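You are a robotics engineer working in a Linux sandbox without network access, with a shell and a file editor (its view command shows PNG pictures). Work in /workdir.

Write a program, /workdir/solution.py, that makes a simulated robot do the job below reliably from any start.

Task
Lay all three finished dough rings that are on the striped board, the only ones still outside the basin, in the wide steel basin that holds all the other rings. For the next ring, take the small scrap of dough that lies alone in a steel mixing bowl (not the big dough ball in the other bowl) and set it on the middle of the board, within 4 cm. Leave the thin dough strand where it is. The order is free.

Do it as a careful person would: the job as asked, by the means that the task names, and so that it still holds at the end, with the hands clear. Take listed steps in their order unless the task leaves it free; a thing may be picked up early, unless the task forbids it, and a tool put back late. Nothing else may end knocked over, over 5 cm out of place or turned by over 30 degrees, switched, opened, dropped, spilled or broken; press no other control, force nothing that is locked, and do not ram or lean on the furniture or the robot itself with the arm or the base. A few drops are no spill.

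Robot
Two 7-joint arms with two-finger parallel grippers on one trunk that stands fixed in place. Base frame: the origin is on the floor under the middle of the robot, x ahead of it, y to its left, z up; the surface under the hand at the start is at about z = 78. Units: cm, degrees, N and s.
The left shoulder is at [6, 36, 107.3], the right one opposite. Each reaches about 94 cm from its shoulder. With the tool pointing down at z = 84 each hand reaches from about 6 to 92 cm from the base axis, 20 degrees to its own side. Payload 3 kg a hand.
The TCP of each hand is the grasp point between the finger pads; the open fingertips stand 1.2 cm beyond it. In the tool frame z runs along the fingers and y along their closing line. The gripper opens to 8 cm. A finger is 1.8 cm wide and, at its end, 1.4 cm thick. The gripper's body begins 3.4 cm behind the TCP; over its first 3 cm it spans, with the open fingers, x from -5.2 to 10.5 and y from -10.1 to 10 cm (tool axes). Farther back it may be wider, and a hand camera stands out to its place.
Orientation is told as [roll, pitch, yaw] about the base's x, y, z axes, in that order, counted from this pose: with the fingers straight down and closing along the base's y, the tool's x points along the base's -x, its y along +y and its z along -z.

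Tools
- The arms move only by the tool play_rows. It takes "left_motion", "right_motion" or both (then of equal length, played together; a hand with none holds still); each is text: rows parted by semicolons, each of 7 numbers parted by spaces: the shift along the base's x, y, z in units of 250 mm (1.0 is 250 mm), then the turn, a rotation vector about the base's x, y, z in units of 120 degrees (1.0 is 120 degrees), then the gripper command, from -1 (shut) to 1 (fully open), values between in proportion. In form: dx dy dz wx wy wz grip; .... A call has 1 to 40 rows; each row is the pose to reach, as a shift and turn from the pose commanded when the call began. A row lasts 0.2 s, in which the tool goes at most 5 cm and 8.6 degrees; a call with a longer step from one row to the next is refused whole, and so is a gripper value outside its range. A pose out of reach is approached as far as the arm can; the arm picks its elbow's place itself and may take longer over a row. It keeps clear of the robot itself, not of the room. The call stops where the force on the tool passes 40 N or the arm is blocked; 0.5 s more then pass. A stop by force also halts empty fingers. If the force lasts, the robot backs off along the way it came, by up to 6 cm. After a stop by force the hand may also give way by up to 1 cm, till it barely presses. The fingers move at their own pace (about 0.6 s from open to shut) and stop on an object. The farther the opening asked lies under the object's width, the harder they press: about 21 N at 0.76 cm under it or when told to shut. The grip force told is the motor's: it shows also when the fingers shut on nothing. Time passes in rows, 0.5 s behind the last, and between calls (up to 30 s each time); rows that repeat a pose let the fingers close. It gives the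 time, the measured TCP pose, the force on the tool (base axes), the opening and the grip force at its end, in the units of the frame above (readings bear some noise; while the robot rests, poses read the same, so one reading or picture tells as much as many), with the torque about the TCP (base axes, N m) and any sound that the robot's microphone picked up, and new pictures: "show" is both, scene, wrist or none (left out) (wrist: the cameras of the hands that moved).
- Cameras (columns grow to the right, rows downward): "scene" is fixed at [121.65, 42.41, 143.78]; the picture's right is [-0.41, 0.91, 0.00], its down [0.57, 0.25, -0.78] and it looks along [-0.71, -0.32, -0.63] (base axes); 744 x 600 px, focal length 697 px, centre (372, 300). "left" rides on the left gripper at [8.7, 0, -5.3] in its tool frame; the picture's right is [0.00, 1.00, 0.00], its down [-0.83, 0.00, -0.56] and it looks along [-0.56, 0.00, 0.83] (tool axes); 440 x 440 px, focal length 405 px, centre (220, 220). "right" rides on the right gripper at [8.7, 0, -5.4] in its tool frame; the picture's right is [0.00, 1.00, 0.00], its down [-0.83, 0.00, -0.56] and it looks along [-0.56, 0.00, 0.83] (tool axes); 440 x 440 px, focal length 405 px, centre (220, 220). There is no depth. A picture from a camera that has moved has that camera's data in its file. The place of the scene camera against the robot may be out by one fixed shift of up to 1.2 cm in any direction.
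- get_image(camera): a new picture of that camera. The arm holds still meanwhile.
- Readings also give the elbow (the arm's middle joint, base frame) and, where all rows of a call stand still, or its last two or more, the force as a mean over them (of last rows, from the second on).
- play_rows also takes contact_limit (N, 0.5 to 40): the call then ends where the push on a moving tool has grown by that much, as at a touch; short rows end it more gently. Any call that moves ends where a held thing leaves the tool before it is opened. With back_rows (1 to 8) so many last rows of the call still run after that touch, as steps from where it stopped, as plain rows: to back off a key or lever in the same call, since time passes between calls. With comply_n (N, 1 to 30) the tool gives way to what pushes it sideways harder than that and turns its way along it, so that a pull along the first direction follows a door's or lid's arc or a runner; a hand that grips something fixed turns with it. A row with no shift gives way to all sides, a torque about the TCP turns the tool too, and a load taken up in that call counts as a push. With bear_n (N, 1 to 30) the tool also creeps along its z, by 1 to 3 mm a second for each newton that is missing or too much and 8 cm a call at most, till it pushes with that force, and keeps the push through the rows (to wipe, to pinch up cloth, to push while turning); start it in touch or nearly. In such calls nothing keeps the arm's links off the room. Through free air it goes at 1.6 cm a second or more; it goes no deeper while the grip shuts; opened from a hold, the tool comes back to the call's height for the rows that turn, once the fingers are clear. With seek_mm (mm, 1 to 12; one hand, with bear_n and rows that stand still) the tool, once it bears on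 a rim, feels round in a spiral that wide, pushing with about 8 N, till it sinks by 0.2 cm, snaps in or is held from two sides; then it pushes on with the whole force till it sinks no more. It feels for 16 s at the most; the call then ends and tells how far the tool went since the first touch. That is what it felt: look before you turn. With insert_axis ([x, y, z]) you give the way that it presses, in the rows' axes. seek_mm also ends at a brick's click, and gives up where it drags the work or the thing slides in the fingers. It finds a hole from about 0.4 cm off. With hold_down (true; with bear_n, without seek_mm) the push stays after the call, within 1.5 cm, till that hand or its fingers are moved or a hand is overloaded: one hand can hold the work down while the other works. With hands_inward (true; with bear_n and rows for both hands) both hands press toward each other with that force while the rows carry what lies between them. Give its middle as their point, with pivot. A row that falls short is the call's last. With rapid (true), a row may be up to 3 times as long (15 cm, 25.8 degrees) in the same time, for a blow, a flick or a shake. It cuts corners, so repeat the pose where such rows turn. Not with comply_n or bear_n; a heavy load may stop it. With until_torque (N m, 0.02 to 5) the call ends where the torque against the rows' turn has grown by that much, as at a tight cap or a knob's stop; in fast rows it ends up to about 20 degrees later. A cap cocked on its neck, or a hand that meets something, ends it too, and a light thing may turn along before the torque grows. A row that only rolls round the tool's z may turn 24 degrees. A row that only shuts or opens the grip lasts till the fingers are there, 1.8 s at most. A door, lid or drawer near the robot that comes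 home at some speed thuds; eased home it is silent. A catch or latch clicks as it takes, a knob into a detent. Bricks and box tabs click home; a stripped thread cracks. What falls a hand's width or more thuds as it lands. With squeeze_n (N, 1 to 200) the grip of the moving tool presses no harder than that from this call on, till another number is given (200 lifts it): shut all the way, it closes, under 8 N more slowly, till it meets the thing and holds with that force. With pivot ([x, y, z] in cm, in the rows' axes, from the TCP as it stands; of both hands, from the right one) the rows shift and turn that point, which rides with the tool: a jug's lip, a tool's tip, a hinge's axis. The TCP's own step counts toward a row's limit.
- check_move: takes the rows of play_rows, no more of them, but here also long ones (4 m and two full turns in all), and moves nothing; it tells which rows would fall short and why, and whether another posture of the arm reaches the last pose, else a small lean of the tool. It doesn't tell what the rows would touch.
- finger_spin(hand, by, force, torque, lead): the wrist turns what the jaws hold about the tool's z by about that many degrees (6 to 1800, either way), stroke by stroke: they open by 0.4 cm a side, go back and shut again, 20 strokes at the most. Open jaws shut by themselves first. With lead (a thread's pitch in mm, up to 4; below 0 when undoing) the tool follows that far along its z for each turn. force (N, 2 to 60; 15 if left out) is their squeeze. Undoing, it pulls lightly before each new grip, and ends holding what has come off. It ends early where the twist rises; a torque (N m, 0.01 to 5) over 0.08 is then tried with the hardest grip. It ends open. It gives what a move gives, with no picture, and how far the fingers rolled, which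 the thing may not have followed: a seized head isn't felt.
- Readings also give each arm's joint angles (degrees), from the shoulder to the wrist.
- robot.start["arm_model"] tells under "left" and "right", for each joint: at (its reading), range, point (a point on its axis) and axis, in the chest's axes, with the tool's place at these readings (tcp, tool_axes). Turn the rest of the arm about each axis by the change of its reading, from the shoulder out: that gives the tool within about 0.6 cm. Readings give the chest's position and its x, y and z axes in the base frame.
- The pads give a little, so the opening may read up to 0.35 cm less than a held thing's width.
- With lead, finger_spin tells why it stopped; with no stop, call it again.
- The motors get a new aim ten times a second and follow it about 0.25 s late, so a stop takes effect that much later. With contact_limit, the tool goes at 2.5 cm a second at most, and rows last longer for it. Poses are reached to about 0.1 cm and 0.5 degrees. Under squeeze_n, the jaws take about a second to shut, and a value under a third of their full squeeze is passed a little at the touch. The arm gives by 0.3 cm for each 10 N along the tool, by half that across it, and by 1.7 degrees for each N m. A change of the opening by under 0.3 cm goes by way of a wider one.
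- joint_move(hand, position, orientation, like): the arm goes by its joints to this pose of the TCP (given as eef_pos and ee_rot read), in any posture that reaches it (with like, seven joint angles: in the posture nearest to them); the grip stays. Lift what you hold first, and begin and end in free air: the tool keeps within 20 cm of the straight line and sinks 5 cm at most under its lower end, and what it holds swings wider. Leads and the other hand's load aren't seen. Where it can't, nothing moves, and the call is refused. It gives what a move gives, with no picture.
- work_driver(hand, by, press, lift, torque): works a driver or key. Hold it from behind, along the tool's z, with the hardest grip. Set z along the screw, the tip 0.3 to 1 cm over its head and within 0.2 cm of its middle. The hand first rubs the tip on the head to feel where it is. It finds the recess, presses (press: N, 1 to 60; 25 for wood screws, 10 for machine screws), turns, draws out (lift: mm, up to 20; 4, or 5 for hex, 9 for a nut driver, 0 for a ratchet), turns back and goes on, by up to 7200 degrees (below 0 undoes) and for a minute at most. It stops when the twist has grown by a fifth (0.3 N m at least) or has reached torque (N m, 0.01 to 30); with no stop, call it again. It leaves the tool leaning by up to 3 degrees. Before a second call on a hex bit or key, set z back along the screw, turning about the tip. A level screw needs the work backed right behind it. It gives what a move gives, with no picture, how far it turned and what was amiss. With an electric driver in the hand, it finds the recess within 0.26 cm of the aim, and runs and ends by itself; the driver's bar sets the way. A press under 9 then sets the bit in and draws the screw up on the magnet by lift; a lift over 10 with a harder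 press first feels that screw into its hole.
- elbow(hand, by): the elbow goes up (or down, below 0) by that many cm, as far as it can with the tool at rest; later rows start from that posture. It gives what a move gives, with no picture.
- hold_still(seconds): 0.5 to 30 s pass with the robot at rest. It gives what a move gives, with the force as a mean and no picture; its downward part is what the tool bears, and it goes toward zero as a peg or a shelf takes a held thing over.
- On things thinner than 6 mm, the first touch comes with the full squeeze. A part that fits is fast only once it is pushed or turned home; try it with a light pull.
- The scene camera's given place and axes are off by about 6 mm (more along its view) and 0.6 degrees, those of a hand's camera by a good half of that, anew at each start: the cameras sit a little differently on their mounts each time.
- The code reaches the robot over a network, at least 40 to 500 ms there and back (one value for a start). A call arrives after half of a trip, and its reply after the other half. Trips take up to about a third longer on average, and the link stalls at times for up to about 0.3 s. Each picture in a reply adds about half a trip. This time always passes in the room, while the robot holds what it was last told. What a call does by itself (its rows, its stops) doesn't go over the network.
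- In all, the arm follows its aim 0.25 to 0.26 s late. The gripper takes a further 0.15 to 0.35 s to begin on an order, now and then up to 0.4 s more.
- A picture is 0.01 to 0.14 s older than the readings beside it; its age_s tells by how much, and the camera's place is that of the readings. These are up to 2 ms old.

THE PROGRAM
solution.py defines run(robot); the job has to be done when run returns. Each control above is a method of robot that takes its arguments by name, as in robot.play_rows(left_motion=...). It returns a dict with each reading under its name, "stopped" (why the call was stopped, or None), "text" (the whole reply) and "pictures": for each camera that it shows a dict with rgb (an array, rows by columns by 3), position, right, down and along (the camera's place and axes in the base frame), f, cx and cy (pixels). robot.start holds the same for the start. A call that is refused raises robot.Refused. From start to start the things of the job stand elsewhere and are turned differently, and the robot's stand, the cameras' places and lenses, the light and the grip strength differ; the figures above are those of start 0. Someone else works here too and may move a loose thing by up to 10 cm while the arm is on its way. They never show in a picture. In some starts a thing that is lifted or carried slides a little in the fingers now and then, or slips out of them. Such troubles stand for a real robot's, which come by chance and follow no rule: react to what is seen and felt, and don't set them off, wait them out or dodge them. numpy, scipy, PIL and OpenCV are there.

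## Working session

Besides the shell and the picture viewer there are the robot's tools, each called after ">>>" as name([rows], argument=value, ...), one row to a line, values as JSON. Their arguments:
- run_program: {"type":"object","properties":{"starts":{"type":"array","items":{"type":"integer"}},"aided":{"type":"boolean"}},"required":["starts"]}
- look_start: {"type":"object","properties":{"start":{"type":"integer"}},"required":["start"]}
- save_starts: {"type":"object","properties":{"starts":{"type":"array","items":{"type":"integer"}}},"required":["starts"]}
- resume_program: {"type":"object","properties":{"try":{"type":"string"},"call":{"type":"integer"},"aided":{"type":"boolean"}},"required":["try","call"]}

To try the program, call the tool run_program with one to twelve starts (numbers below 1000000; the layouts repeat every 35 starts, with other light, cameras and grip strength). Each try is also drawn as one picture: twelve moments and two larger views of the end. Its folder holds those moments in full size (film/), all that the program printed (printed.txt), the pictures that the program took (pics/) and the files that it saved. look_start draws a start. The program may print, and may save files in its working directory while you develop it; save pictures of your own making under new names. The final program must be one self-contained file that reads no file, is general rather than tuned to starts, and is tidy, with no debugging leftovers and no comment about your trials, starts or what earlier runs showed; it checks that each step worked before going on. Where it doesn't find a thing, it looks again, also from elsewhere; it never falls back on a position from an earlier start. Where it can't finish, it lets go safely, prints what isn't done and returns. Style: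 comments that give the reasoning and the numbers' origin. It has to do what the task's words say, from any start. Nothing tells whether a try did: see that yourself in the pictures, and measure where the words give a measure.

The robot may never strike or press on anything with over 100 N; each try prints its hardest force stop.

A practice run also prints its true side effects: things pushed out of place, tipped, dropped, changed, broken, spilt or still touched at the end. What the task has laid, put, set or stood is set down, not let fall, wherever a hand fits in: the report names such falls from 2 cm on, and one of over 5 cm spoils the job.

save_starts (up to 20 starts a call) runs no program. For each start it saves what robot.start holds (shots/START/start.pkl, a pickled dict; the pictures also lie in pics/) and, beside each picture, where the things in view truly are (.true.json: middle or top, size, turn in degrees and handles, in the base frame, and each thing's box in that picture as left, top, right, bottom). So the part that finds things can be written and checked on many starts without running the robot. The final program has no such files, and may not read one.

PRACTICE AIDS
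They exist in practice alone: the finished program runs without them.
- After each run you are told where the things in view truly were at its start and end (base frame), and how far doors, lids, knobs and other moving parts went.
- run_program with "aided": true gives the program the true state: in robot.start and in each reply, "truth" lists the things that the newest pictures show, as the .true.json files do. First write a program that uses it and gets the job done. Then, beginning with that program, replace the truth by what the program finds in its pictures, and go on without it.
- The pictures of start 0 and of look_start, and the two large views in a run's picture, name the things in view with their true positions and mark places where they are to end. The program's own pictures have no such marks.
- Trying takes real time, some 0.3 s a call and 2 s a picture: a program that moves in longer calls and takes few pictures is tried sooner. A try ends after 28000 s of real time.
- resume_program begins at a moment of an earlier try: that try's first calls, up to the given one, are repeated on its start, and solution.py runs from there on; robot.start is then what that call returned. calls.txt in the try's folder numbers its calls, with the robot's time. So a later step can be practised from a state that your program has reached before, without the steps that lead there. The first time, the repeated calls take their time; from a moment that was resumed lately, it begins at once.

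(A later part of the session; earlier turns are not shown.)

```bash
cd /workdir; for s in 2 34 30 5; do echo "== $s"; grep -E "AFTER|stands_at|stroke|on_a_pad|RAISED|Traceback|passed its" runs/032_start$s/log.txt | sed 's/  */ /g; s/St([^)]*)//' | cut -c1-110; done
```

```text
== 2
 pick [right Piece([48.95 6.98] w2.40 l2.72 a3.5 h1 c0) ring] RAISED Trouble('the ring did not come up with th
 AFTER [(0.81, 'Piece([ 69.43 -22.78] w2.35 l3.40 a3.9 h1 c0)')]
 stands_at [ ] -> True
 stroke [right  1.20 1.20] -> 
 AFTER [(0.39, 'Piece([ 66.51 -22.59] w2.30 l2.75 a3.1 h1 c0)')]
 stands_at [ ] -> False
 AFTER [(0.49, 'Piece([ 69.12 -17.54] w2.30 l2.62 a3.3 h1 c0)')]
 stands_at [ ] -> False
 pick [left Piece([71.92 18.06] w2.64 l3.64 a6.6 h0 c0) scrap] RAISED Trouble('the scrap did not come up with 
== 34
 touch [80.18] RAISED Trouble('the fingertips did not find the surface at its height')
 pick [right Piece([48.82 12.02] w2.35 l2.64 a3.3 h1 c0) ring] RAISED Trouble('the fingertips did not find the
 pick [right Piece([48.76 12.04] w2.35 l2.62 a3.4 h1 c0) ring] RAISED Trouble('the ring did not come up with t
 pick [right Piece([48.79 12.01] w2.25 l2.62 a3.3 h1 c0) ring] RAISED Trouble('the ring did not come up with t
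 AFTER [(0.09, 'Piece([ 68.59 -17.54] w2.28 l2.75 a3.0 h1 c0)')]
 stands_at [ ] -> False
 AFTER []
 stands_at [ ] -> False
 AFTER [(0.56, 'Piece([ 73.56 -17.46] w2.25 l2.81 a3.2 h1 c0)')]
 stands_at [ ] -> True
 stroke [right  1.20 1.20] -> 
== 30
 pick [right Piece([48.96 12.15] w2.35 l2.60 a3.3 h1 c0) ring] RAISED Trouble('the ring did not come up with t
 pick [right Piece([48.96 12.16] w2.34 l2.64 a3.3 h1 c0) ring] RAISED Trouble('the ring did not come up with t
 pick [right Piece([48.96 12.17] w2.31 l2.62 a3.3 h1 c0) ring] RAISED Trouble('the ring did not come up with t
 AFTER [(0.81, 'Piece([ 69.44 -17.5 ] w2.05 l2.43 a2.8 h1 c0)')]
 stands_at [ ] -> True
 stroke [right  1.20 1.20] -> 
 stroke [right  2.60 0.55] -> 
 dough_on_a_pad [] -> False
 let_go [right  ring] RAISED Trouble('the ring did not stay where it was put')
 pick [right Piece([37.96 14.04] w2.25 l2.61 a3.2 h1 c0) ring] RAISED Trouble('the ring did not come up with t
 AFTER [(0.53, 'Piece([ 66.16 -17.52] w2.15 l2.81 a3.1 h1 c0)')]
 stands_at [ ] -> True
 stroke [right  1.20 1.20] -> 
== 5
 let_go [right  ring] RAISED Trouble('the ring slipped out on the way')
 pick [right Piece([42.08 13.76] w2.32 l2.52 a2.9 h1 c0) ring] RAISED Trouble('the ring did not come up with t
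 AFTER [(0.01, 'Piece([ 68.63 -12.86] w1.95 l2.62 a2.7 h1 c0)')]
 stands_at [ ] -> False
 AFTER [(-0.09, 'Piece([ 65.03 -12.77] w2.40 l2.61 a3.1 h1 c0)')]
 stands_at [ ] -> False
```

```bash
cd /workdir/dev; ls; wc -l p1_head.py p2_see.py p3_do.py; cat build.sh; cat p1_head.py
```

```text
a.png
around.py
base.py
build.sh
clean_v1.py
exp1.py
exp10.py
exp11.py
exp12.py
exp2.py
exp3.py
exp4.py
exp5.py
exp6.py
exp7.py
exp8.py
exp9.py
geo.py
ids.py
inj2.py
inject.py
laid.py
last.py
m_left_0.png
m_scene_0.png
m_scene_12.png
m_scene_24.png
mont.py
off.py
p1_head.py
p2_see.py
p2_see_v1.txt
p2_see_v2.txt
p3_do.py
p3_do_v1.txt
p3_do_v2.txt
plans.py
sheet.py
st.py
st11.py
summ.py
t.png
t1.py
t2.py
t3.py
t4.py
t5.py
t6.py
t7.py
t8.py
t9.py
tab.py
wrap.py
   55 p1_head.py
  318 p2_see.py
  641 p3_do.py
 1014 total
#!/bin/bash
cd /workdir/dev; cat p1_head.py p2_see.py p3_do.py "$@" > ../solution.py; python3 -m py_compile ../solution.py && wc -l ../solution.py
"""Lay the three dough rings from the striped board in the basin with the other
rings, then set the dough scrap from its mixing bowl on the middle of the board.

Dough is plastic and gives way to about a newton. So the jaws are never shut on
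it: they go to an opening a few millimetres under the width measured in the hand
camera, and pictures rather than forces tell whether a piece is held or laid.

Units are cm, degrees and N; places are in the base frame unless said otherwise.
"""
from dataclasses import dataclass

import cv2
import numpy as np
from scipy import ndimage, signal
from scipy.spatial.transform import Rotation

# ---------------------------------------------------------------- the things
# The table's height is the task's. It serves for looking only: every height
# that a grasp or a release depends on is found by touch.
TABLE = 78.0
RING_COUNT = 3
MOVED = 14.0   # how far off a thing is looked for: moved by up to 10, first seen to within 4

# Sizes of the things, as measured on them.
BOARD_SIZE = (30.0, 21.0)
BOARD_TOP = TABLE + 1.6
RING_HEIGHT = 0.45   # the thickness of its strand; a ring is about 2.4 across
SCRAP_HEIGHT = 1.8   # the scrap is about 3.5 by 2.4

# A steel vessel's inside as (radius, height over the table): from the middle of
# its floor to the floor's edge, up the wall and out to the edge of the rim.
BASIN = ((0, 0.4), (15.5, 0.4), (18.0, 7.9), (19.5, 7.9))
BOWL = ((0, 0.4), (5.8, 0.4), (8.6, 2.2), (10.5, 5.1), (11.8, 7.5), (12.3, 8.2), (13.5, 8.2))

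# ----------------------------------------------------------------- the robot
SIDES = {"left": 1, "right": -1}   # the sign of y on each arm's side
SHOULDER = np.array([6.0, 36.0])
TIP = 1.2                # the fingertips stand this far beyond the TCP
FINGER_WIDTH = 1.8
FINGER_THICKNESS = 1.4
TOOL_DOWN = Rotation.from_euler("y", 180, degrees=True)   # the tool's axes at ee_rot 0

# The parts of a hand that come lowest after the fingers, in the tool's axes: the
# underside of its body, the box in front of that, and the camera. The points lie
# about a rim's width apart, so that no rim passes between them.
HAND = np.array([(x, y, -3.5) for x in (-1.8, 0, 1.8) for y in np.linspace(-10.1, 10.1, 17)]
                + [(x, y, -3.5) for x in (-5.2, -4.0, -2.9) for y in (-2.3, 0, 2.3)]
                + [(x, y, -4.9) for x in np.linspace(2.8, 10.5, 8) for y in (-2.2, 0, 2.2)])
SIGHT = np.linspace((8.7, 0, -5.3), (3.0, 0, -0.5), 8)   # from the camera towards the fingertips

# Places for the fingertips, given for the left arm and mirrored for the right.
CLEAR = TABLE + 10.5     # 2.3 over the highest rim: for close looks and for carrying
PARKED = (28.0, 60.0, TABLE + 39)   # out of the way of the other arm and of the cameras
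VIEWPOINTS = [(x, y, TABLE + 41) for x, y in ((36, 25), (36, 50), (54, 20), (24, 22))]
```

```bash
cd /workdir/dev; cat p3_do.py
```

```text
# ==================================================================== moving
class Trouble(Exception):
    """A step did not work; the text says why."""


def attitude(yaw=0.0, lean=0.0):
    """The tool pointing down, turned by yaw, its camera's side raised by lean."""
    return Rotation.from_euler("yz", [lean, yaw], degrees=True) * TOOL_DOWN


class Arm:
    """One arm. Its moves aim the point midway between the fingertips."""

    def __init__(self, robot, side, readings):
        self.robot = robot
        self.side = side
        self.mirror = np.array([1, SIDES[side], 1])
        self.readings = readings   # shared by both arms and kept up to date
        self.opening = min(readings[f"{side}_opening"], 8.0)   # as commanded
        self.fouled = False        # dough is stuck to one of its pads

    @property
    def rotation(self):
        return Rotation.from_euler("xyz", self.readings[f"{self.side}_ee_rot"], degrees=True) * TOOL_DOWN

    @property
    def pose(self):
        return HandPose(np.array(self.readings[f"{self.side}_eef_pos"]), self.rotation.as_matrix(),
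                        self.readings[f"{self.side}_opening"])

    @property
    def tips(self):
        return self.pose.to_base((0, 0, TIP))

    def _way_to(self, tips, rotation):
        """The TCP's shift and the rotation vector from the measured pose to another."""
        return (np.asarray(tips) - rotation.apply((0, 0, TIP)) - self.pose.position,
                (rotation * self.rotation.inv()).as_rotvec(degrees=True))

    def _rows(self, shares, shift=(0, 0, 0), turn=(0, 0, 0)):
        """The motion argument for rows at these shares of a shift and a turn."""
        whole = np.concatenate([np.divide(shift, 25), np.divide(turn, 120)])
        rows = (" ".join(f"{value:.5f}" for value in (*share * whole, self.opening / 4 - 1))
                for share in shares[:40])
        return {f"{self.side}_motion": "; ".join(rows)}

    def _play(self, rows, **options):
        """Play rows; returns why they were stopped, or an empty text."""
        self.readings.update(self.robot.play_rows(**rows, **options))
        return self.readings["stopped"] or ""

    def can_reach(self, tips, rotation):
        reply = self.robot.check_move(**self._rows([1], *self._way_to(tips, rotation)))
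        return f"{self.side} hand would fall short" not in reply

    def move(self, tips, rotation=None, step=4.0, within=0.5, **options):
        """Go there straight, easing in and out, and correct what is left over."""
        rotation = self.rotation if rotation is None else rotation
        for moves_left in range(4, -1, -1):
            shift, turn = self._way_to(tips, rotation)
            if np.linalg.norm(shift) < within and np.linalg.norm(turn) < 2:
                return
            if moves_left:
                # The eased ramp is 1.5 times as steep in its middle as on average.
                count = int(np.ceil(1.5 * max(np.linalg.norm(shift) / step, np.linalg.norm(turn) / 8)))
                ramp = np.arange(1, count + 1) / count
                stopped = self._play(self._rows(ramp ** 2 * (3 - 2 * ramp), shift, turn), **options)
                # Whether a light piece has really left the jaws is for the pictures to say.
                if stopped and "left the tool" not in stopped:
                    raise Trouble(f"the {self.side} hand met something on its way")
        if np.linalg.norm(shift) > 1.0 or np.linalg.norm(turn) > 5:
            raise Trouble(f"the {self.side} hand could not get to its place")

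    def rise_to(self, z, step=4.0):
        if self.tips[2] < z:
            self.move((*self.tips[:2], z), step=step)

    def back_off(self, length):
        """Draw back gently along the fingers, which keeps what they left in the camera's view."""
        self.move(self.tips - self.rotation.apply((0, 0, length)), step=0.5)

    def lower_to(self, tips):
        """Go down among the things, stopping at a light touch."""
        self.move(tips, step=1.0, within=0.2, contact_limit=4)

    def touch(self, z):
        """Feel down to a surface expected at this height, and stand a hair over it."""
        for _ in range(3):
            # The arm follows 0.25 s late: in rows of 0.15 cm it overruns a touch
            # by under 0.2 cm, which its own give turns into a few newtons.
            drop = max(self.tips[2] - z + 1.0, 0.3)
            count = int(np.ceil(drop / 0.15))
            stopped = self._play(self._rows(np.arange(1, count + 1) / count, (0, 0, -drop)), contact_limit=2)
            if "as much as was asked" in stopped:
                break
        contact = self.tips[2]
        # Jaws that scrape as they move would trip the force stop.
        for _ in range(8):
            self._play(self._rows([1], (0, 0, 0.04)))
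            if self.tips[2] > contact + 0.03:
                break
        if abs(contact - z) > 0.9:
            raise Trouble("the fingertips did not find the surface at its height")

    def grip(self, opening):
        """Set the jaws to an opening, and wait for them: they may start 0.75 s late."""
        self.opening = float(np.clip(opening, 0, 8))
        for _ in range(4):
            self._play(self._rows([0, 0, 0]))
            if abs(self.pose.opening - self.opening) < 0.08:
                break


# =================================================================== the job
@dataclass(frozen=True)
class Kind:
    """How one kind of piece is known and gripped."""
    name: str
    test: object        # tells whether a Piece is of this kind
    height: float
    squeeze: float      # how far under its width the jaws close
    lengthwise: bool    # gripped across its widest rather than its narrowest


# A ring bends like a hoop and needs 0.25 of squeeze to be lifted; gripped across
# its widest it only gets rounder. The solid scrap is narrowed by about a tenth,
# and doesn't turn in jaws that close on its two long sides.
RING = Kind("ring", Piece.is_ring, RING_HEIGHT, 0.35, True)
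SCRAP = Kind("scrap", Piece.is_scrap, SCRAP_HEIGHT, 0.3, False)

PLAY = 1.6   # the open jaws are this much wider than the piece between them


@dataclass(eq=False)
class Stance:
    """How the hand stands on a surface to take or leave a piece."""
    place: np.ndarray
    surface: float
    yaw: float
    lean: float

    @property
    def rotation(self):
        return attitude(self.yaw, self.lean)

    @property
    def closing(self):
        return self.rotation.apply((0, 1, 0))

    @property
    def ahead(self):
        """The level direction away from the hand's camera."""
        return attitude(self.yaw).apply((-1, 0, 0))

    def tips(self, over=0.0):
        """Where the fingertips are when their lowest edge is this far over the surface."""
        # Of leaning fingertips only the low side gets down to a ring, so that side is aimed.
        behind = 0.5 if self.lean else 0
        raised = FINGER_WIDTH / 2 * np.sin(np.radians(self.lean))
        return np.array([*self.place, self.surface + raised + over]) - behind * self.ahead


def hand_points(opening):
    """The points of a hand that must keep off the vessels, in the tool's axes."""
    # The fingers count from a little above their tips, which are meant to touch.
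    fingers = [(x * FINGER_WIDTH / 2, y * (opening / 2 + FINGER_THICKNESS), TIP - 1.0)
               for x in (-1, 1) for y in (-1, 1)]
    return np.vstack([HAND, fingers])


def room_from(points, stance, opening, length):
    """Level distance of the nearest point from the open fingers and a piece between them."""
    x, y, _ = stance.closing
    local = np.abs((points - stance.place) @ [[y, x], [-x, y]])
    outside = np.maximum(local - (length / 2, opening / 2 + FINGER_THICKNESS), 0)
    return np.linalg.norm(outside, axis=1).min(initial=np.inf)


class Job:
    def __init__(self, robot):
        self.robot = robot
        self.readings = dict(robot.start)
        self.arms = [Arm(robot, side, self.readings) for side in SIDES]
        self.cameras = {name: Camera() for name in ("scene", *SIDES)}
        self.board = self.basin = None
        self.vessels = []
        self.from_scene = {}   # where the scene camera saw a thing when it was last measured
        self.blocked = []      # stances in which the hand did not get down to a piece
        self.grips = 0         # grips made since a piece was last laid
        self.heap = None       # the dough first seen in the basin, from the basin's middle
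        self.rings_laid = 0

    # ------------------------------------------------------------- looking
    def picture(self, name):
        self.readings.update(self.robot.get_image(camera=name))
        return self.readings["pictures"][name]

    def look(self, arm=None, wide=False):
        """A View from an arm's camera or, without one, from the scene camera.

        A wide view shows plenty of cloth, so it also serves to learn the camera.
        """
        name = arm.side if arm else "scene"
        picture, camera = self.picture(name), self.cameras[name]
        if wide:
            camera.learn_cast(picture["rgb"])
        if arm is None:
            return View(picture, camera)
        if wide and not camera.calibrated:
            shift = find_camera_shift(View(picture, camera, arm.pose))
            if shift is not None:
                camera.shift, camera.calibrated = shift, True
        view = View(picture, camera, arm.pose)
        if self.board:
            view.admit_paler_dough(self.board.covers(view.ground(BOARD_TOP), inset=1.0), 0.72)
        for vessel in self.vessels:
            view.admit_paler_dough(distance(view.ground(vessel.rim), vessel.centre) < vessel.radius - 2, 0.55)
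        return view

    def overlook(self, arm, place, height):
        """A view centred on a place, with the fingertips this high over the table."""
        arm.rise_to(CLEAR)
        # The camera is 8.7 behind and 6.5 over the fingertips and looks 34 degrees ahead.
        ahead = (height + 6.5) * np.tan(np.radians(34)) - 8.7
        arm.move((place[0] - ahead, place[1], TABLE + height), attitude())
        return self.look(arm)

    def survey(self):
        """Find the board and the vessels, from further viewpoints if need be."""
        views = []
        for viewpoint in VIEWPOINTS:
            for arm in self.arms:
                arm.grip(4.0)   # so that both pads are in the picture
                arm.move(viewpoint * arm.mirror, attitude())
            views += [self.look(arm, wide=True) for arm in self.arms]
            # The scene camera sees most but is the least exact, so its view comes last.
            self.take_stock(views + [self.look(wide=True)])
            if self.board and self.basin and self.bowls():
                break

    def take_stock(self, views):
        """Make one list of the things from all the views."""
        ahead, half = (55.0, 0.0), 70.0   # all of the table that the arms can reach
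        self.board = find_board(views, ahead, half, 0.5) or self.board
        sightings = [vessel for view in views for profile in (BASIN, BOWL)
                     for vessel in find_vessels(view, profile, ahead, half, 0.5)]
        self.vessels = []
        for best in sorted(sightings, key=lambda vessel: -vessel.fit):
            # Vessels can't overlap: a poorer circle across a better one is a mirage.
            if all(distance(best.centre, other.centre) > best.radius + other.radius - 5
                   for other in self.vessels):
                same = [vessel for vessel in sightings
                        if vessel.profile is best.profile and distance(vessel.centre, best.centre) < 5]
                self.vessels.append(Vessel(best.profile, same[0].centre, best.fit,
                                           max(vessel.dough for vessel in same)))
        # The rings' basin shows over 50 cm2 of dough from above; an empty one shows none.
        basins = [vessel for vessel in self.vessels if vessel.profile is BASIN and vessel.dough > 10]
        self.basin = max(basins, key=lambda vessel: vessel.dough, default=self.basin)
        if self.basin and not basins:
            self.vessels.append(self.basin)

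    def bowls(self):
        """The bowls that may hold the scrap, those that seem to first."""
        return sorted((vessel for vessel in self.vessels if vessel.profile is BOWL and vessel.dough < 16),
                      key=lambda vessel: (vessel.dough < 2, -vessel.fit))

    def measure(self, arm, thing):
        """Look down on the board or a vessel and note where it is now; returns the view."""
        # High enough for the whole outline to be in the picture.
        height = 32 if thing is self.board else 2 * thing.radius
        for aside in ((0, 0), (0, 0), (-8, 0), (0, 8), (0, -8)):
            view = self.overlook(arm, thing.centre + aside, height)
            found = thing.find_again(view)
            if found:
                moved = distance(found.centre, thing.centre)
                vars(thing).update(vars(found))
                # What was not where expected is looked at once more, squarely.
                if moved < 1.5:
                    self.from_scene[thing] = thing.find_again(self.look())
                    return view
        raise Trouble("the board or a vessel is no longer to be seen")

    def has_moved(self, thing):
        """Whether the scene camera sees the thing elsewhere than when it was measured."""
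        then, now = self.from_scene.get(thing), thing.find_again(self.look())
        return not (then and now) or distance(then.centre, now.centre) > 2.5

    def surface(self, place):
        """Height of whatever a piece at this place lies on."""
        if self.board.covers(place):
            return BOARD_TOP
        return max([TABLE] + [float(vessel.height(place)) for vessel in self.vessels])

    def pieces(self, view, kind, around, half):
        """The pieces of one kind that the view shows, each at the height of its own surface."""
        found = []
        for level in (BOARD_TOP, TABLE + 0.2):   # the latter between the cloth and a steel floor
            found += [piece for piece in find_pieces(view, around, half, level + kind.height / 2)
                      if kind.test(piece) and abs(self.surface(piece.centre) - level) < 0.7]
        return found

    def loose_pieces(self, view, kind, around, half):
        """The pieces on the board or the cloth: not those in a vessel, nor their mirror images."""
        return [piece for piece in self.pieces(view, kind, around, half)
                if all(distance(view.crossing((*piece.centre, TABLE), vessel.rim), vessel.centre) > vessel.radius
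                       for vessel in self.vessels)]

    # ------------------------------------------------------------ planning
    def take_arm(self, *places):
        """The clean arm that reaches all the places most easily; the other one is parked."""
        arm, other = sorted(self.arms,
                            key=lambda arm: (arm.fouled, distance(places, SHOULDER * arm.mirror[:2]).max()))
< truncated lines 315-350 >
... stance, width + PLAY, FINGER_WIDTH)
                repeats = sum(distance(old.place, piece.centre) < 2 and abs(old.yaw - yaw) < 25
                              and old.lean == lean for old in self.blocked)
                # The hand only just fits in the bowl, closer than its wall is known.
                # The costs are weighed against a centimetre of unwanted width.
                if steel > -0.6:
                    cost = (askew + 0.001 * abs(yaw) + 0.02 * lean + 0.4 * repeats + hidden
                            + 3 * max(0.5 - dough, 0) + 0.2 * max(1.5 - steel, 0) + 4 * max(-0.25 - steel, 0))
                    options.append((cost, stance))
        for _, stance in sorted(options, key=lambda option: option[0])[:20]:
            if arm.can_reach(stance.tips(), stance.rotation):
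                return stance
        raise Trouble(f"the hand has no room to grip the {kind.name}")

    def plan_spot(self, view, arm, target, lean):
        """The stance on the free spot nearest to the middle of the basin or the board."""
        # The board's middle is asked for within 4 cm; in the basin any spot will do.
        radius = 2.0 if target is self.board else 7.0
        spots = level_grid(target.centre, radius, 0.5, 0)[..., :2].reshape(-1, 2)
        spots = spots[distance(spots, target.centre) <= radius]
        others = dough_points(view, target.centre, radius + 4, self.surface(target.centre) + RING_HEIGHT / 2)
        opening = arm.opening + PLAY

        def cost(stance):
            room = min(self.room_from_steel(stance, hand_points(opening)),
                       room_from(others, stance, opening, 3.5))
            return 20 * max(0.6 - room, 0) + distance(stance.place, target.centre)

        return min((self.stance(spot, 0, lean) for spot in spots), key=cost)

    # ------------------------------------------------------------ handling
    def piece_under(self, arm, stance, kind):
        """The piece at a stance's place, as the hand sees it from close by."""
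        # Seen so much aslant, its outline tells where it is but hardly what it is.
        found = [piece for piece in find_pieces(self.look(arm), stance.place, 4, stance.surface + kind.height / 2)
                 if distance(piece.centre, stance.place) < 1.2]
        if not found:
            raise Trouble(f"the {kind.name} is not under the hand")
        return max(found, key=lambda piece: piece.area)

    def lies_at(self, view, stance, kind, within=1.3):
        """Whether a view from a few centimetres off shows dough lying at a stance's place."""
        points = dough_points(view, stance.place, within, stance.surface + kind.height / 2)
        return len(points) * 0.1 ** 2 > 1.2   # a ring covers about twice that

    def stands_at(self, view, stance):
        """Whether a ring that was let go at a stance's place stands on its edge there."""
        # Its middle is then at least 0.7 higher, which the slanting view shows as that much farther off.
        return any(distance(piece.centre, stance.place) < 2 and (piece.centre - stance.place) @ stance.ahead[:2] > 0.5
                   for piece in find_pieces(view, stance.place, 4, stance.surface + RING_HEIGHT / 2))

    def approach(self, arm, piece, kind, stance):
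        """Bring the open fingers down on either side of a piece."""
        arm.grip(piece.span(stance.closing)[1] + PLAY)
        arm.move((*stance.place, CLEAR), stance.rotation)
        # A last look from just over it, so that no fingertip lands on dough that was moved.
        arm.lower_to(stance.tips(over=kind.height + 1.3))
        stance.place = self.piece_under(arm, stance, kind).centre
        arm.lower_to(stance.tips(over=kind.height + 0.5))
        arm.touch(stance.tips()[2])

    def pick(self, arm, seen, kind):
        """Grip a piece that was seen from afar and lift it; returns the stance that it was taken in."""
        arm.rise_to(CLEAR)
        arm.move((*seen.centre, CLEAR), attitude())
        view = self.look(arm)
        near = [piece for piece in self.pieces(view, kind, seen.centre, 6) if distance(piece.centre, seen.centre) < 2]
        if not near:
            raise Trouble(f"the {kind.name} is not where it was seen")
        piece = min(near, key=lambda piece: distance(piece.centre, seen.centre))
        stance = self.plan_grasp(arm, view, piece, kind)
        try:
            self.approach(arm, piece, kind, stance)
        except Trouble:
            self.blocked.append(stance)
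            raise

        # Between the pads its width is measured to about a millimetre.
        middle, width = self.piece_under(arm, stance, kind).span(stance.closing)
        arm.move(arm.tips + stance.closing * (middle - arm.tips @ stance.closing), step=0.2, within=0.1)
        # An oval held by its ends swings and falls out. Bending leaves a ring's mean
        # width as it is, so pressed back to that it is round again.
        width = min(width, piece.mean_width + 0.15)
        # A lump that lies on its side looks wider than it is: each new grip closes farther.
        arm.grip(width - kind.squeeze - 0.07 * min(self.grips, 4))
        self.grips += 1

        # From here the camera sees past what the fingers hold to where it lay.
        arm.back_off(kind.height + 3.0)
        view = self.look(arm)
        if view.dough_between_fingers() < 0.15 or self.lies_at(view, stance, kind):
            raise Trouble(f"the {kind.name} did not come up with the hand")
        return stance

    def carry(self, arm, target, lean):
        """Bring the held piece over the basin or the board; returns the stance to lay it in."""
        # It is carried just over the rims, so that a slip is no long fall.
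        arm.rise_to(CLEAR, step=2.0)
        arm.move((*target.centre, CLEAR), attitude())
        if self.has_moved(target):
            self.measure(arm, target)
            arm.move((*target.centre, CLEAR), attitude())
        return self.plan_spot(self.look(arm), arm, target, lean)

    def set_down(self, arm, stance):
        """Lower the held piece till it rests on the surface."""
        arm.rise_to(CLEAR, step=2.0)
        arm.move((*stance.place, CLEAR), stance.rotation)
        arm.lower_to(stance.tips(over=1.2))
        # It was gripped with the fingertips down on its surface, so it rests on
        # this one when they touch.
        arm.touch(stance.tips()[2])
        stance.surface += arm.tips[2] - stance.tips()[2]

    def stroke(self, arm, stance, start, end):
        """Pass the fingertips across a stance's place, from one height over it to another; returns a view."""
        arm.move(stance.tips(over=3.0) - 2.5 * stance.ahead, step=1.0)
        arm.lower_to(stance.tips(over=start) - 2.5 * stance.ahead)
        arm.move(stance.tips(over=end) + 2.0 * stance.ahead, step=0.4, contact_limit=4)
        # From this far off, what still hangs from a finger is seen well beyond the place.
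        arm.back_off(4.0)
        return self.look(arm)

    def let_go(self, arm, stance, kind):
        """Release the piece that was set down and see that it lies there."""
        if self.look(arm).dough_between_fingers() < 0.12:
            raise Trouble(f"the {kind.name} slipped out on the way")
        arm.grip(arm.opening + PLAY)
        arm.back_off(kind.height + 2.5)
        view = self.look(arm)
        laid = self.lies_at(view, stance, kind)
        if laid and kind is RING and self.stands_at(view, stance):
            # Dough is tacky: a ring is tipped over by its top, which gives it little to cling to.
            arm.grip(1.0)
            laid = self.lies_at(self.stroke(arm, stance, 1.2, 1.2), stance, kind, within=2.2)
        if not laid:
            # One that hangs from a fingertip is laid out behind it by a sinking stroke.
            arm.grip(max(arm.opening, 4.0))
            view = self.stroke(arm, stance, 2.6, kind.height + 0.1)
            if not self.lies_at(view, stance, kind, within=2.2):
                # One that lies flat on a pad would not come off without being crushed.
                arm.fouled = view.dough_on_a_pad()
                raise Trouble(f"the {kind.name} did not stay where it was put")

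    def transfer(self, piece, kind, target):
        """Take a piece to the basin or the board."""
        arm = self.take_arm(piece.centre, target.centre)
        origin = self.pick(arm, piece, kind)
        try:
            stance = self.carry(arm, target, origin.lean)
            self.set_down(arm, stance)
        except Trouble:
            # Rather than let it fall, put it back where it came from.
            self.set_down(arm, origin)
            self.let_go(arm, origin, kind)
            raise
        self.let_go(arm, stance, kind)
        self.grips = 0

    def withdraw(self):
        """After a failed step: open a hand that is still down among the things, and raise it."""
        for arm in self.arms:
            if arm.tips[2] < CLEAR - 1:
                arm.grip(max(arm.opening, 4.0))
                arm.rise_to(CLEAR, step=1.0)

    def clear_hands(self):
        self.withdraw()
        for arm in self.arms:
            self.park(arm)

    # ------------------------------------------------------------ the steps
    def search(self, kind, start, end):
        """A piece that has left its place: look along its way, then to either side."""
        way = (end - start) / max(distance(start, end), 1)
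        aside = 20 * np.array([-way[1], way[0]])
        for place in ((start + end) / 2, start + aside, start - aside, end + aside, end - aside):
            try:
                view = self.overlook(self.take_arm(place), place, 30)
            except Trouble:
                continue
            pieces = self.loose_pieces(view, kind, place, 20)
            if pieces:
                return min(pieces, key=lambda piece: distance(piece.centre, start))
        return None

    def rings_added(self, arm):
        """How many rings lie where the basin's floor was bare at first."""
        rings = self.pieces(self.measure(arm, self.basin), RING, self.basin.centre, 15)
        # An old ring's middle is within 0.8 of its own dough, give or take the basin's place.
        return sum(distance(self.heap, ring.centre - self.basin.centre).min(initial=np.inf) > 1.6 for ring in rings)

    def next_ring(self):
        """A ring that is still outside the basin, or None."""
        arm = self.take_arm(self.board.centre, self.basin.centre)
        if self.basin not in self.from_scene:
            view, middle = self.measure(arm, self.basin), self.basin.centre
            if self.heap is None:
                self.heap = dough_points(view, middle, 18, self.surface(middle)) - middle
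        rings = self.loose_pieces(self.measure(arm, self.board), RING, self.board.centre, 24)
        if self.rings_laid >= RING_COUNT:
            return next((ring for ring in rings if ring.holed), None)
        if rings:
            # The one nearest to the basin first, so that none is carried over another.
            return min(rings, key=lambda ring: (not ring.holed, distance(ring.centre, self.basin.centre)))
        # One is missing: it may have left the fingers over the basin, or else before it.
        if self.rings_added(arm) >= RING_COUNT:
            self.rings_laid = RING_COUNT
            return None
        return self.search(RING, self.board.centre, self.basin.centre)

    def lay_a_ring(self):
        """One round of the first part; returns True once nothing is left to do."""
        ring = self.next_ring()
        if ring is None:
            return True
        self.transfer(ring, RING, self.basin)
        self.rings_laid += 1
        return False

    def find_scrap(self):
        """The scrap: on the board, in its bowl, or dropped between them."""
        bowls = self.bowls()
        arm = self.take_arm(self.board.centre, *[bowl.centre for bowl in bowls[:1]])
        pieces = self.loose_pieces(self.measure(arm, self.board), SCRAP, self.board.centre, 16)
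        pieces = [piece for piece in pieces if self.board.covers(piece.centre)]
        for bowl in bowls:
            if not pieces:
                view = self.measure(self.take_arm(self.board.centre, bowl.centre), bowl)
                pieces = self.pieces(view, SCRAP, bowl.centre, 9) if bowl.dough < 16 else []
        if pieces:
            return max(pieces, key=lambda piece: piece.area)
        return self.search(SCRAP, bowls[0].centre, self.board.centre) if bowls else None

    def set_the_scrap(self):
        """One round of the second part; returns True once nothing is left to do."""
        scrap = self.find_scrap()
        if scrap is None:
            raise Trouble("the scrap is not to be seen")
        # The task allows 4 cm; the rest is left for the errors of this measurement.
        if distance(scrap.centre, self.board.centre) < 2.7:
            return True
        self.transfer(scrap, SCRAP, self.board)
        return False

    def repeat(self, step, rounds):
        """Repeat a step till it finds its work done; returns the last trouble if it never does."""
        self.grips, troubles = 0, []
        for _ in range(rounds):
            try:
                if step():
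                    return None
            except Trouble as error:
                troubles.append(str(error))
                self.withdraw()
                # Trouble that keeps coming may be due to a thing that was moved unseen.
                if len(troubles) % 3 == 0:
                    self.clear_hands()
                    self.survey()
        return troubles[-1] if troubles else "it was not seen to be finished"

    def do(self):
        """Do the job; returns what is not done."""
        self.survey()
        if self.board is None:
            return ["the rings and the scrap: the board was not found"]
        undone = []
        # Each piece has a round and a few to spare; a last round finds the work done.
        trouble = self.repeat(self.lay_a_ring, 13) if self.basin else "the basin was not found"
        if trouble or self.rings_laid < RING_COUNT:
            undone.append(f"the rings: {self.rings_laid} of {RING_COUNT} were set down in the basin; "
                          + (trouble or "no other is to be seen outside it"))
        trouble = self.repeat(self.set_the_scrap, 8)
        if trouble:
            undone.append(f"the scrap: {trouble}")
        return undone + [f"freeing the {arm.side} hand: dough is stuck to a finger" for arm in self.arms if arm.fouled]


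def run(robot):
    job = Job(robot)
    try:
        undone = job.do()
    except (Trouble, robot.Refused) as error:
        undone = [f"the rest of the job: {error}"]
    try:
        job.clear_hands()
    except (Trouble, robot.Refused) as error:
        undone.append(f"clearing the hands: {error}")
    for part in undone:
        print("Not done:", part)
    if not undone:
        print("Done: three rings laid in the basin, and the scrap set on the middle of the board.")
```

```bash
cd /workdir/dev; sed -n 310,356p p3_do.py; echo ------; cat p2_see.py
```

```text
    # ------------------------------------------------------------ planning
    def take_arm(self, *places):
        """The clean arm that reaches all the places most easily; the other one is parked."""
        arm, other = sorted(self.arms,
                            key=lambda arm: (arm.fouled, distance(places, SHOULDER * arm.mirror[:2]).max()))
        self.park(other)
        return arm

    def park(self, arm):
        if distance(arm.tips, PARKED * arm.mirror) > 1:
            arm.rise_to(CLEAR + 10)
            arm.move(PARKED * arm.mirror, attitude())

    def stance(self, place, yaw, lean):
        return Stance(place, self.surface(place), yaw, lean)

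    def room_from_steel(self, stance, tool_points):
        """How near to a vessel these points of the tool come in a stance."""
        points = stance.tips() + stance.rotation.apply(tool_points - (0, 0, TIP))
        return min((vessel.clearance(points).min() for vessel in self.vessels), default=np.inf)

    def plan_grasp(self, arm, view, piece, kind):
        """The stance that grips the piece best with room for the hand."""
        z = self.surface(piece.centre)
        # The fingers must miss other dough and, from the cloth, the edge of the board.
        others = dough_points(view, piece.centre, 6, z + RING_HEIGHT / 2)
        others = others[distance(others, piece.centre) > piece.length / 2 + 0.3]
        if z < BOARD_TOP:
            around = level_grid(piece.centre, 6, 0.25, z)[..., :2]
            others = np.vstack([others, around[self.board.covers(around)]])
        options = []
        for yaw in range(-170, 171, 10):
            across, width = (piece.span(axis)[1] for axis in attitude(yaw).apply(np.eye(3)[:2]))
            askew = (piece.length - width if kind.lengthwise
                     else (piece.length - across + width - piece.width) / 2)
            # Leaning lets the hand reach a piece that lies near a vessel's wall.
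            for lean in (0, 15, 30):
                stance = self.stance(piece.centre, yaw, lean)
                steel = self.room_from_steel(stance, hand_points(width + PLAY))
                hidden = max(-self.room_from_steel(stance, SIGHT), 0)
                dough = room_from(others, stance, width + PLAY, FINGER_WIDTH)
                repeats = sum(distance(old.place, piece.centre) < 2 and abs(old.yaw - yaw) < 25
                              and old.lean == lean for old in self.blocked)
                # The hand only just fits in the bowl, closer than its wall is known.
                # The costs are weighed against a centimetre of unwanted width.
                if steel > -0.6:
                    cost = (askew + 0.001 * abs(yaw) + 0.02 * lean + 0.4 * repeats + hidden
------

# ==================================================================== seeing
def level_grid(centre, half, step, z):
    """Points of a level square; the array's rows run along x, its columns along y."""
    ticks = np.arange(-round(half / step), round(half / step) + 1) * step
    x, y = np.meshgrid(centre[0] + ticks, centre[1] + ticks, indexing="ij")
    return np.dstack([x, y, np.full_like(x, z)])


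def distance(a, b):
    """Level distance between points, or between arrays of them."""
    return np.linalg.norm(np.asarray(a)[..., :2] - np.asarray(b)[..., :2], axis=-1)


class Camera:
    """What is learnt about one camera: its colour cast and its mounting error."""

    # Colours are judged by log(R/G), "red", and log(G/B), "yellow", which shade
    # and exposure leave alone. The tablecloth is the colour reference.
    CLOTH = np.array([0.06, 0.62])

    def __init__(self):
        self.cast = np.zeros(2)
        self.shift = np.zeros(3)   # true minus given place, in the camera's own axes
        self.calibrated = False

    def tones(self, rgb):
        """Per pixel: log brightness, and (red, yellow) without the cast."""
        # The blur calms the grain and the 6 keeps the ratios of dark pixels tame.
        logs = np.log(cv2.GaussianBlur(rgb.astype(np.float32), (0, 0), 0.7) + 6)
        return logs.mean(axis=2), (-np.diff(logs, axis=2) - self.cast).astype(np.float32)

    def learn_cast(self, rgb):
        """Take the cast from the cloth, the commonest colour of a wide view."""
        offsets = self.tones(rgb)[1].reshape(-1, 2) - self.CLOTH
        near = np.all(np.abs(offsets) < (0.13, 0.22), axis=1)
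        if near.mean() > 0.05:
            self.cast = self.cast + np.median(offsets[near], axis=0)


class View:
    """One picture, sorted into materials, with the geometry to measure in it."""

    def __init__(self, picture, camera, hand=None):
        self.axes = np.array([picture["right"], picture["down"], picture["along"]], float)
        self.origin = np.array(picture["position"], float) + camera.shift @ self.axes
        self.focal = picture["f"]
        self.middle = np.array([picture["cx"], picture["cy"]]) - 0.5
        self.hand = hand

        rgb = picture["rgb"]
        self.brightness, colour = camera.tones(rgb)
        self.red, self.yellow = red, yellow = colour[..., 0], colour[..., 1]
        # Yellow is about 0 on steel, under 0.6 on wood, 0.45 to 0.85 on the cloth
        # and over 1 on dough; red is under 0.15 on the cloth and over 0.17 on wood.
        # Where green is burnt out, dough reads paler than it is.
        self.dough = (yellow > np.where(rgb[..., 1] > 235, 0.7, 0.95)) & (red < 0.3)
        self.wood = (red > 0.17) & (yellow > 0.08) & ~self.dough
        self.cloth = (red < 0.15) & (yellow > 0.3) & ~self.dough
        self.steel = (yellow < 0.25) & ~self.wood
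        self.seen = np.ones(red.shape, np.uint8)
        if hand is not None:
            self._hide_fingers()

    def admit_paler_dough(self, region, threshold):
        """Blur and glare make dough paler; where no cloth is behind it, less yellow will do."""
        self.dough |= region & (self.yellow > threshold) & (self.red < 0.3)

    def _hide_fingers(self):
        """Mark the pixels that the hand's own fingers cover."""
        inner = self.hand.opening / 2
        for side in (-1, 1):
            # A finger, with a small margin; towards its root it spreads outwards.
            corners = [(x, side * (inner + y), z) for x in (-1.0, 1.0)
                       for y, z in ((0, TIP + 0.1), (1.6, TIP + 0.1), (0, -3.0), (4.0, -3.0))]
            outline = self.pixels(self.hand.to_base(corners)).round().astype(np.int32)
            cv2.fillConvexPoly(self.seen, cv2.convexHull(outline), 0)

    def pixels(self, points):
        """Column and row of points; those behind the camera go off the picture."""
        local = (np.asarray(points, float) - self.origin) @ self.axes.T
        place = self.middle + self.focal * local[..., :2] / np.maximum(local[..., 2:], 0.1)
        return np.where(local[..., 2:] > 0.1, np.clip(place, -9999, 9999), -9999)

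    def sample(self, image, points):
        """An image's values at a 2-D array of points; 0 outside the picture."""
        return cv2.remap(image.astype(np.float32), self.pixels(points).astype(np.float32),
                         None, cv2.INTER_LINEAR)

    def evidence(self, material, against, points):
        """+1 where the points show one material, -1 where the other, 0 otherwise."""
        return self.sample((material.astype(np.float32) - against) * self.seen, points)

    def crossing(self, points, z):
        """Where the lines of sight to the points pass the height z."""
        rays = np.asarray(points, float) - self.origin
        return self.origin + rays * (z - self.origin[2]) / rays[..., 2:]

    def ground(self, z):
        """Per pixel, the point at the height z that it looks at."""
        rows, columns = np.indices(self.seen.shape)
        rays = np.dstack([columns - self.middle[0], rows - self.middle[1], np.full(rows.shape, self.focal)])
        return self.crossing(self.origin + rays @ self.axes, z)

    def dough_between_fingers(self):
        """Share of the gap between the fingertips that shows dough."""
        half = self.hand.opening / 2 - 0.1
        x, y = np.meshgrid(np.linspace(-1.1, 1.1, 20), np.linspace(-half, half, 30))
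        gap = np.dstack([x, y, np.full_like(x, TIP - 0.3)])
        return float(self.sample(self.dough, self.hand.to_base(gap)).mean())

    def dough_on_a_pad(self):
        """Whether dough hides the gripping face of one of the open fingers."""
        x, z = np.meshgrid(np.linspace(-0.6, 0.6, 10), np.linspace(-0.3, 0.8, 10))
        faces = [np.dstack([x, np.full_like(x, side * self.hand.opening / 2), z]) for side in (-1, 1)]
        return max(self.sample(self.dough, self.hand.to_base(face)).mean() for face in faces) > 0.5


def find_camera_shift(view):
    """The mounting error of a hand camera, from the pads in its own picture.

    The face of a pad is a black rectangle, with a pale metal strip on its outer
    side and the pale finger behind it. The shift that puts the most contrast on
    these edges makes the camera true where it matters: at the fingertips.
    """
    # Pairs of (dark, pale) points 0.05 cm either side of an edge, given as the
    # distance from the gripping face and the tool's z.
    face, outer, front, back, gap = 0.85, 0.98, 1.0, -0.47, 0.05
    pairs = [((outer - gap, z), (outer + gap, z)) for z in np.linspace(-0.3, 0.8, 6)]
    pairs += [((y, front - gap), (y, front + gap)) for y in np.linspace(0.2, 0.8, 4)]
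    pairs += [((y, back + gap), (y, back - gap)) for y in (0.7, 0.85)]

    marks = view.hand.to_base([(face, side * (view.hand.opening / 2 + y), z)
                               for side in (-1, 1) for pair in pairs for y, z in pair])

    def contrast(shifts):
        values = view.sample(view.brightness, marks[None] - (shifts @ view.axes)[:, None])
        return np.clip(values[:, 1::2] - values[:, ::2], -0.3, 1.0).mean(axis=1)

    # A coarse search over four times the stated error, then a fine one round its best.
    best = np.zeros(3)
    for spans, steps in (((1.0, 1.0, 2.1), (0.07, 0.07, 0.15)), ((0.12, 0.12, 0.3), (0.015, 0.015, 0.05))):
        ticks = [np.arange(-span, span + step / 2, step) for span, step in zip(spans, steps)]
        shifts = best + np.stack(np.meshgrid(*ticks), axis=-1).reshape(-1, 3)
        scores = contrast(shifts)
        # The edges are blurred, so the score has a flat top: take its middle.
        top = shifts[scores > scores.max() - 0.02]
        best = top[np.linalg.norm(top - shifts[scores.argmax()], axis=1) < 0.4].mean(axis=0)
    return best if scores.max() > 0.3 else None


@dataclass(eq=False)
class Vessel:
    profile: tuple       # BASIN or BOWL
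    centre: np.ndarray
    fit: float           # how well a rim was seen there, 0 to 1
    dough: float         # cm2 of dough seen on its floor

    @property
    def radius(self):
        return self.profile[-1][0]

    @property
    def rim(self):
        return TABLE + self.profile[-1][1]

    def height(self, points):
        """Height of the steel, or beside it the table, under the points."""
        radii, heights = zip(*self.profile)
        return TABLE + np.interp(distance(points, self.centre), radii, heights, right=0)

    def clearance(self, points):
        """Distance of points from the steel; below 0 by their depth for those in or under it."""
        outline = np.array(self.profile + ((self.radius, 0),))
        section = np.stack([distance(points, self.centre), points[..., 2] - TABLE], axis=-1)
        gaps = []
        for start, end in zip(outline, outline[1:]):
            edge = end - start
            along = np.clip((section - start) @ edge / (edge @ edge), 0, 1)
            gaps.append(np.linalg.norm(section - start - along[..., None] * edge, axis=-1))
        # The last edge, from the rim down to the table, is no way out for a hand inside.
        return np.where(points[..., 2] < self.height(points), -np.min(gaps[:-1], axis=0), np.min(gaps, axis=0))

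    def find_again(self, view):
        """This vessel as the view shows it, or None."""
        # It is known to be there, so a rim that is half hidden by the arm will do.
        found = [vessel for vessel in find_vessels(view, self.profile, self.centre, MOVED, 0.125, 0.2)
                 if distance(vessel.centre, self.centre) < MOVED]
        return max(found, key=lambda vessel: vessel.fit, default=None)


def find_vessels(view, profile, around, half, step, least_fit=0.4):
    """Vessels of one size: circles at rim height with steel inside and none outside."""
    radius, depth = profile[-1]
    band = 1.3   # the width of a rim
    reach = distance(level_grid((0, 0), radius + band, step, 0), (0, 0))
    kernel = (np.abs(reach - radius) < band) * np.clip((radius - reach) / step, -1, 1)
    # The rim is rolled, so its outline lies a little under its top.
    points = level_grid(around, half + radius + band, step, TABLE + depth - 0.3)
    match = signal.fftconvolve(view.evidence(view.steel, ~view.steel, points), kernel, "same")
    shown = signal.fftconvolve(view.sample(view.seen, points), np.abs(kernel), "same")
    # The added fifth of a circle keeps a short arc from passing for a rim.
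    fit = match / (shown + 0.2 * np.abs(kernel).sum())
    peaks = (fit == ndimage.maximum_filter(fit, int(radius / step))) & (fit > least_fit)
    vessels = []
    for centre, quality in zip(points[peaks][:, :2], fit[peaks]):
        floor = level_grid(centre, profile[1][0], 0.2, TABLE + 1.0)
        inside = ((distance(floor, centre) < profile[1][0])
                  & (distance(view.crossing(floor, TABLE + depth), centre) < radius - band))
        dough = view.sample(view.dough, floor)[inside].sum() * 0.2 ** 2
        vessels.append(Vessel(profile, centre, float(quality), float(dough)))
    return vessels


@dataclass(eq=False)
class Board:
    centre: np.ndarray
    yaw: float           # direction of its long side
    fit: float           # share of it that was seen as wood

    def covers(self, points, inset=0.0):
        """Whether the points lie over the board, at least so far from its edge."""
        cos, sin = np.cos(np.radians(self.yaw)), np.sin(np.radians(self.yaw))
        local = (np.asarray(points)[..., :2] - self.centre) @ [[cos, -sin], [sin, cos]]
        return np.all(np.abs(local) <= np.array(BOARD_SIZE) / 2 - inset, axis=-1)

    def find_again(self, view):
        """This board as the view shows it, or None."""
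        return find_board([view], self.centre, MOVED, 0.25)


def find_board(views, around, half, step):
    """The rectangle that covers the most wood and the least cloth, or None."""
    corner = np.hypot(*BOARD_SIZE) / 2
    points = level_grid(around, half + corner, step, BOARD_TOP)
    evidence = sum(view.evidence(view.wood, view.cloth, points) for view in views)
    patch = level_grid((0, 0), corner, step, 0)
    best = None
    for yaw in range(0, 180, 3):
        kernel = Board(np.zeros(2), yaw, 0).covers(patch).astype(np.float32)
        fit = signal.fftconvolve(evidence, kernel / kernel.sum(), "same")
        if best is None or fit.max() > best.fit:
            best = Board(points[fit > fit.max() - 0.003][:, :2].mean(axis=0), yaw, float(fit.max()))
    return best if best.fit > 0.3 else None


class Piece:
    """A piece of dough, as the points that it covers at half its height."""

    STEP = 0.05   # the points' spacing: about two pixels at the fingertips

    def __init__(self, points, holed, cut):
        self.points = points[:, :2]
        self.holed = holed
        self.cut = cut   # part of it may lie outside the picture or behind a finger
        self.area = len(points) * self.STEP ** 2
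        angles = np.radians(np.arange(0, 180, 10))
        directions = np.column_stack([np.cos(angles), np.sin(angles)])
        middles, widths = np.transpose([self.span(direction) for direction in directions])
        self.width, self.mean_width, self.length = widths.min(), widths.mean(), widths.max()
        # The point midway between the outline's extremes, in all directions at once.
        self.centre = np.linalg.lstsq(directions, middles, rcond=None)[0]

    def span(self, direction):
        """The middle and the width of the piece along a level direction."""
        spread = self.points @ direction[:2]
        return (spread.min() + spread.max()) / 2, spread.max() - spread.min() + self.STEP

    def is_ring(self):
        # A ring covers about 3 cm2. One that was pressed flat may show no hole, but
        # it is still two strands thick; the loose strand is one thick and twice as long.
        stout = self.holed or (self.width > 0.9 and self.area > 0.7 * self.length)
        return not self.cut and stout and 1.8 < self.length < 4.2 and 1.5 < self.area < (5.5 if self.holed else 4.6)

    def is_scrap(self):
        # The scrap covers 5 to 8 cm2, the big ball about ten times that.
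        return not self.cut and not self.holed and self.length < 6.5 and 4.0 <= self.area < 16


def find_pieces(view, around, half, z):
    """The pieces of dough near a place, their middles taken to be at the height z."""
    step = Piece.STEP
    points = level_grid(around, half, step, z)
    dough = ndimage.binary_opening(view.sample(view.dough, points) > 0.5, np.ones((3, 3)))
    edge = ~ndimage.binary_erosion(view.sample(view.seen, points) > 0.99, iterations=2)
    blobs, _ = ndimage.label(dough)
    pieces = []
    for number, box in enumerate(ndimage.find_objects(blobs), start=1):
        blob = blobs[box] == number
        if blob.sum() * step ** 2 < 0.5:
            continue
        # A ring's hole is about 1.6 cm2; smaller gaps are creases or glints.
        gaps, count = ndimage.label(ndimage.binary_fill_holes(blob) & ~blob)
        holes = [gaps == i for i in range(1, count + 1) if 0.4 < (gaps == i).sum() * step ** 2 < 3.0]
        parts = [blob]
        if holes and blob.sum() * step ** 2 > 5.0:
            # Rings that touch other dough are told apart by their holes.
            parts = [blob & (ndimage.distance_transform_edt(~hole) * step < RING_HEIGHT + 0.1)
                     for hole in holes]
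        pieces += [Piece(points[box][part], bool(holes), edge[box][part].any()) for part in parts]
    return pieces


def dough_points(view, around, half, z, step=0.1):
    """All the points near a place that show dough."""
    points = level_grid(around, half, step, z)
    return points[ndimage.binary_opening(view.sample(view.dough, points) > 0.5)][:, :2]


@dataclass
class HandPose:
    position: np.ndarray
    axes: np.ndarray     # the tool's x, y and z as columns
    opening: float

    def to_base(self, points):
        return self.position + np.asarray(points, float) @ self.axes.T
```

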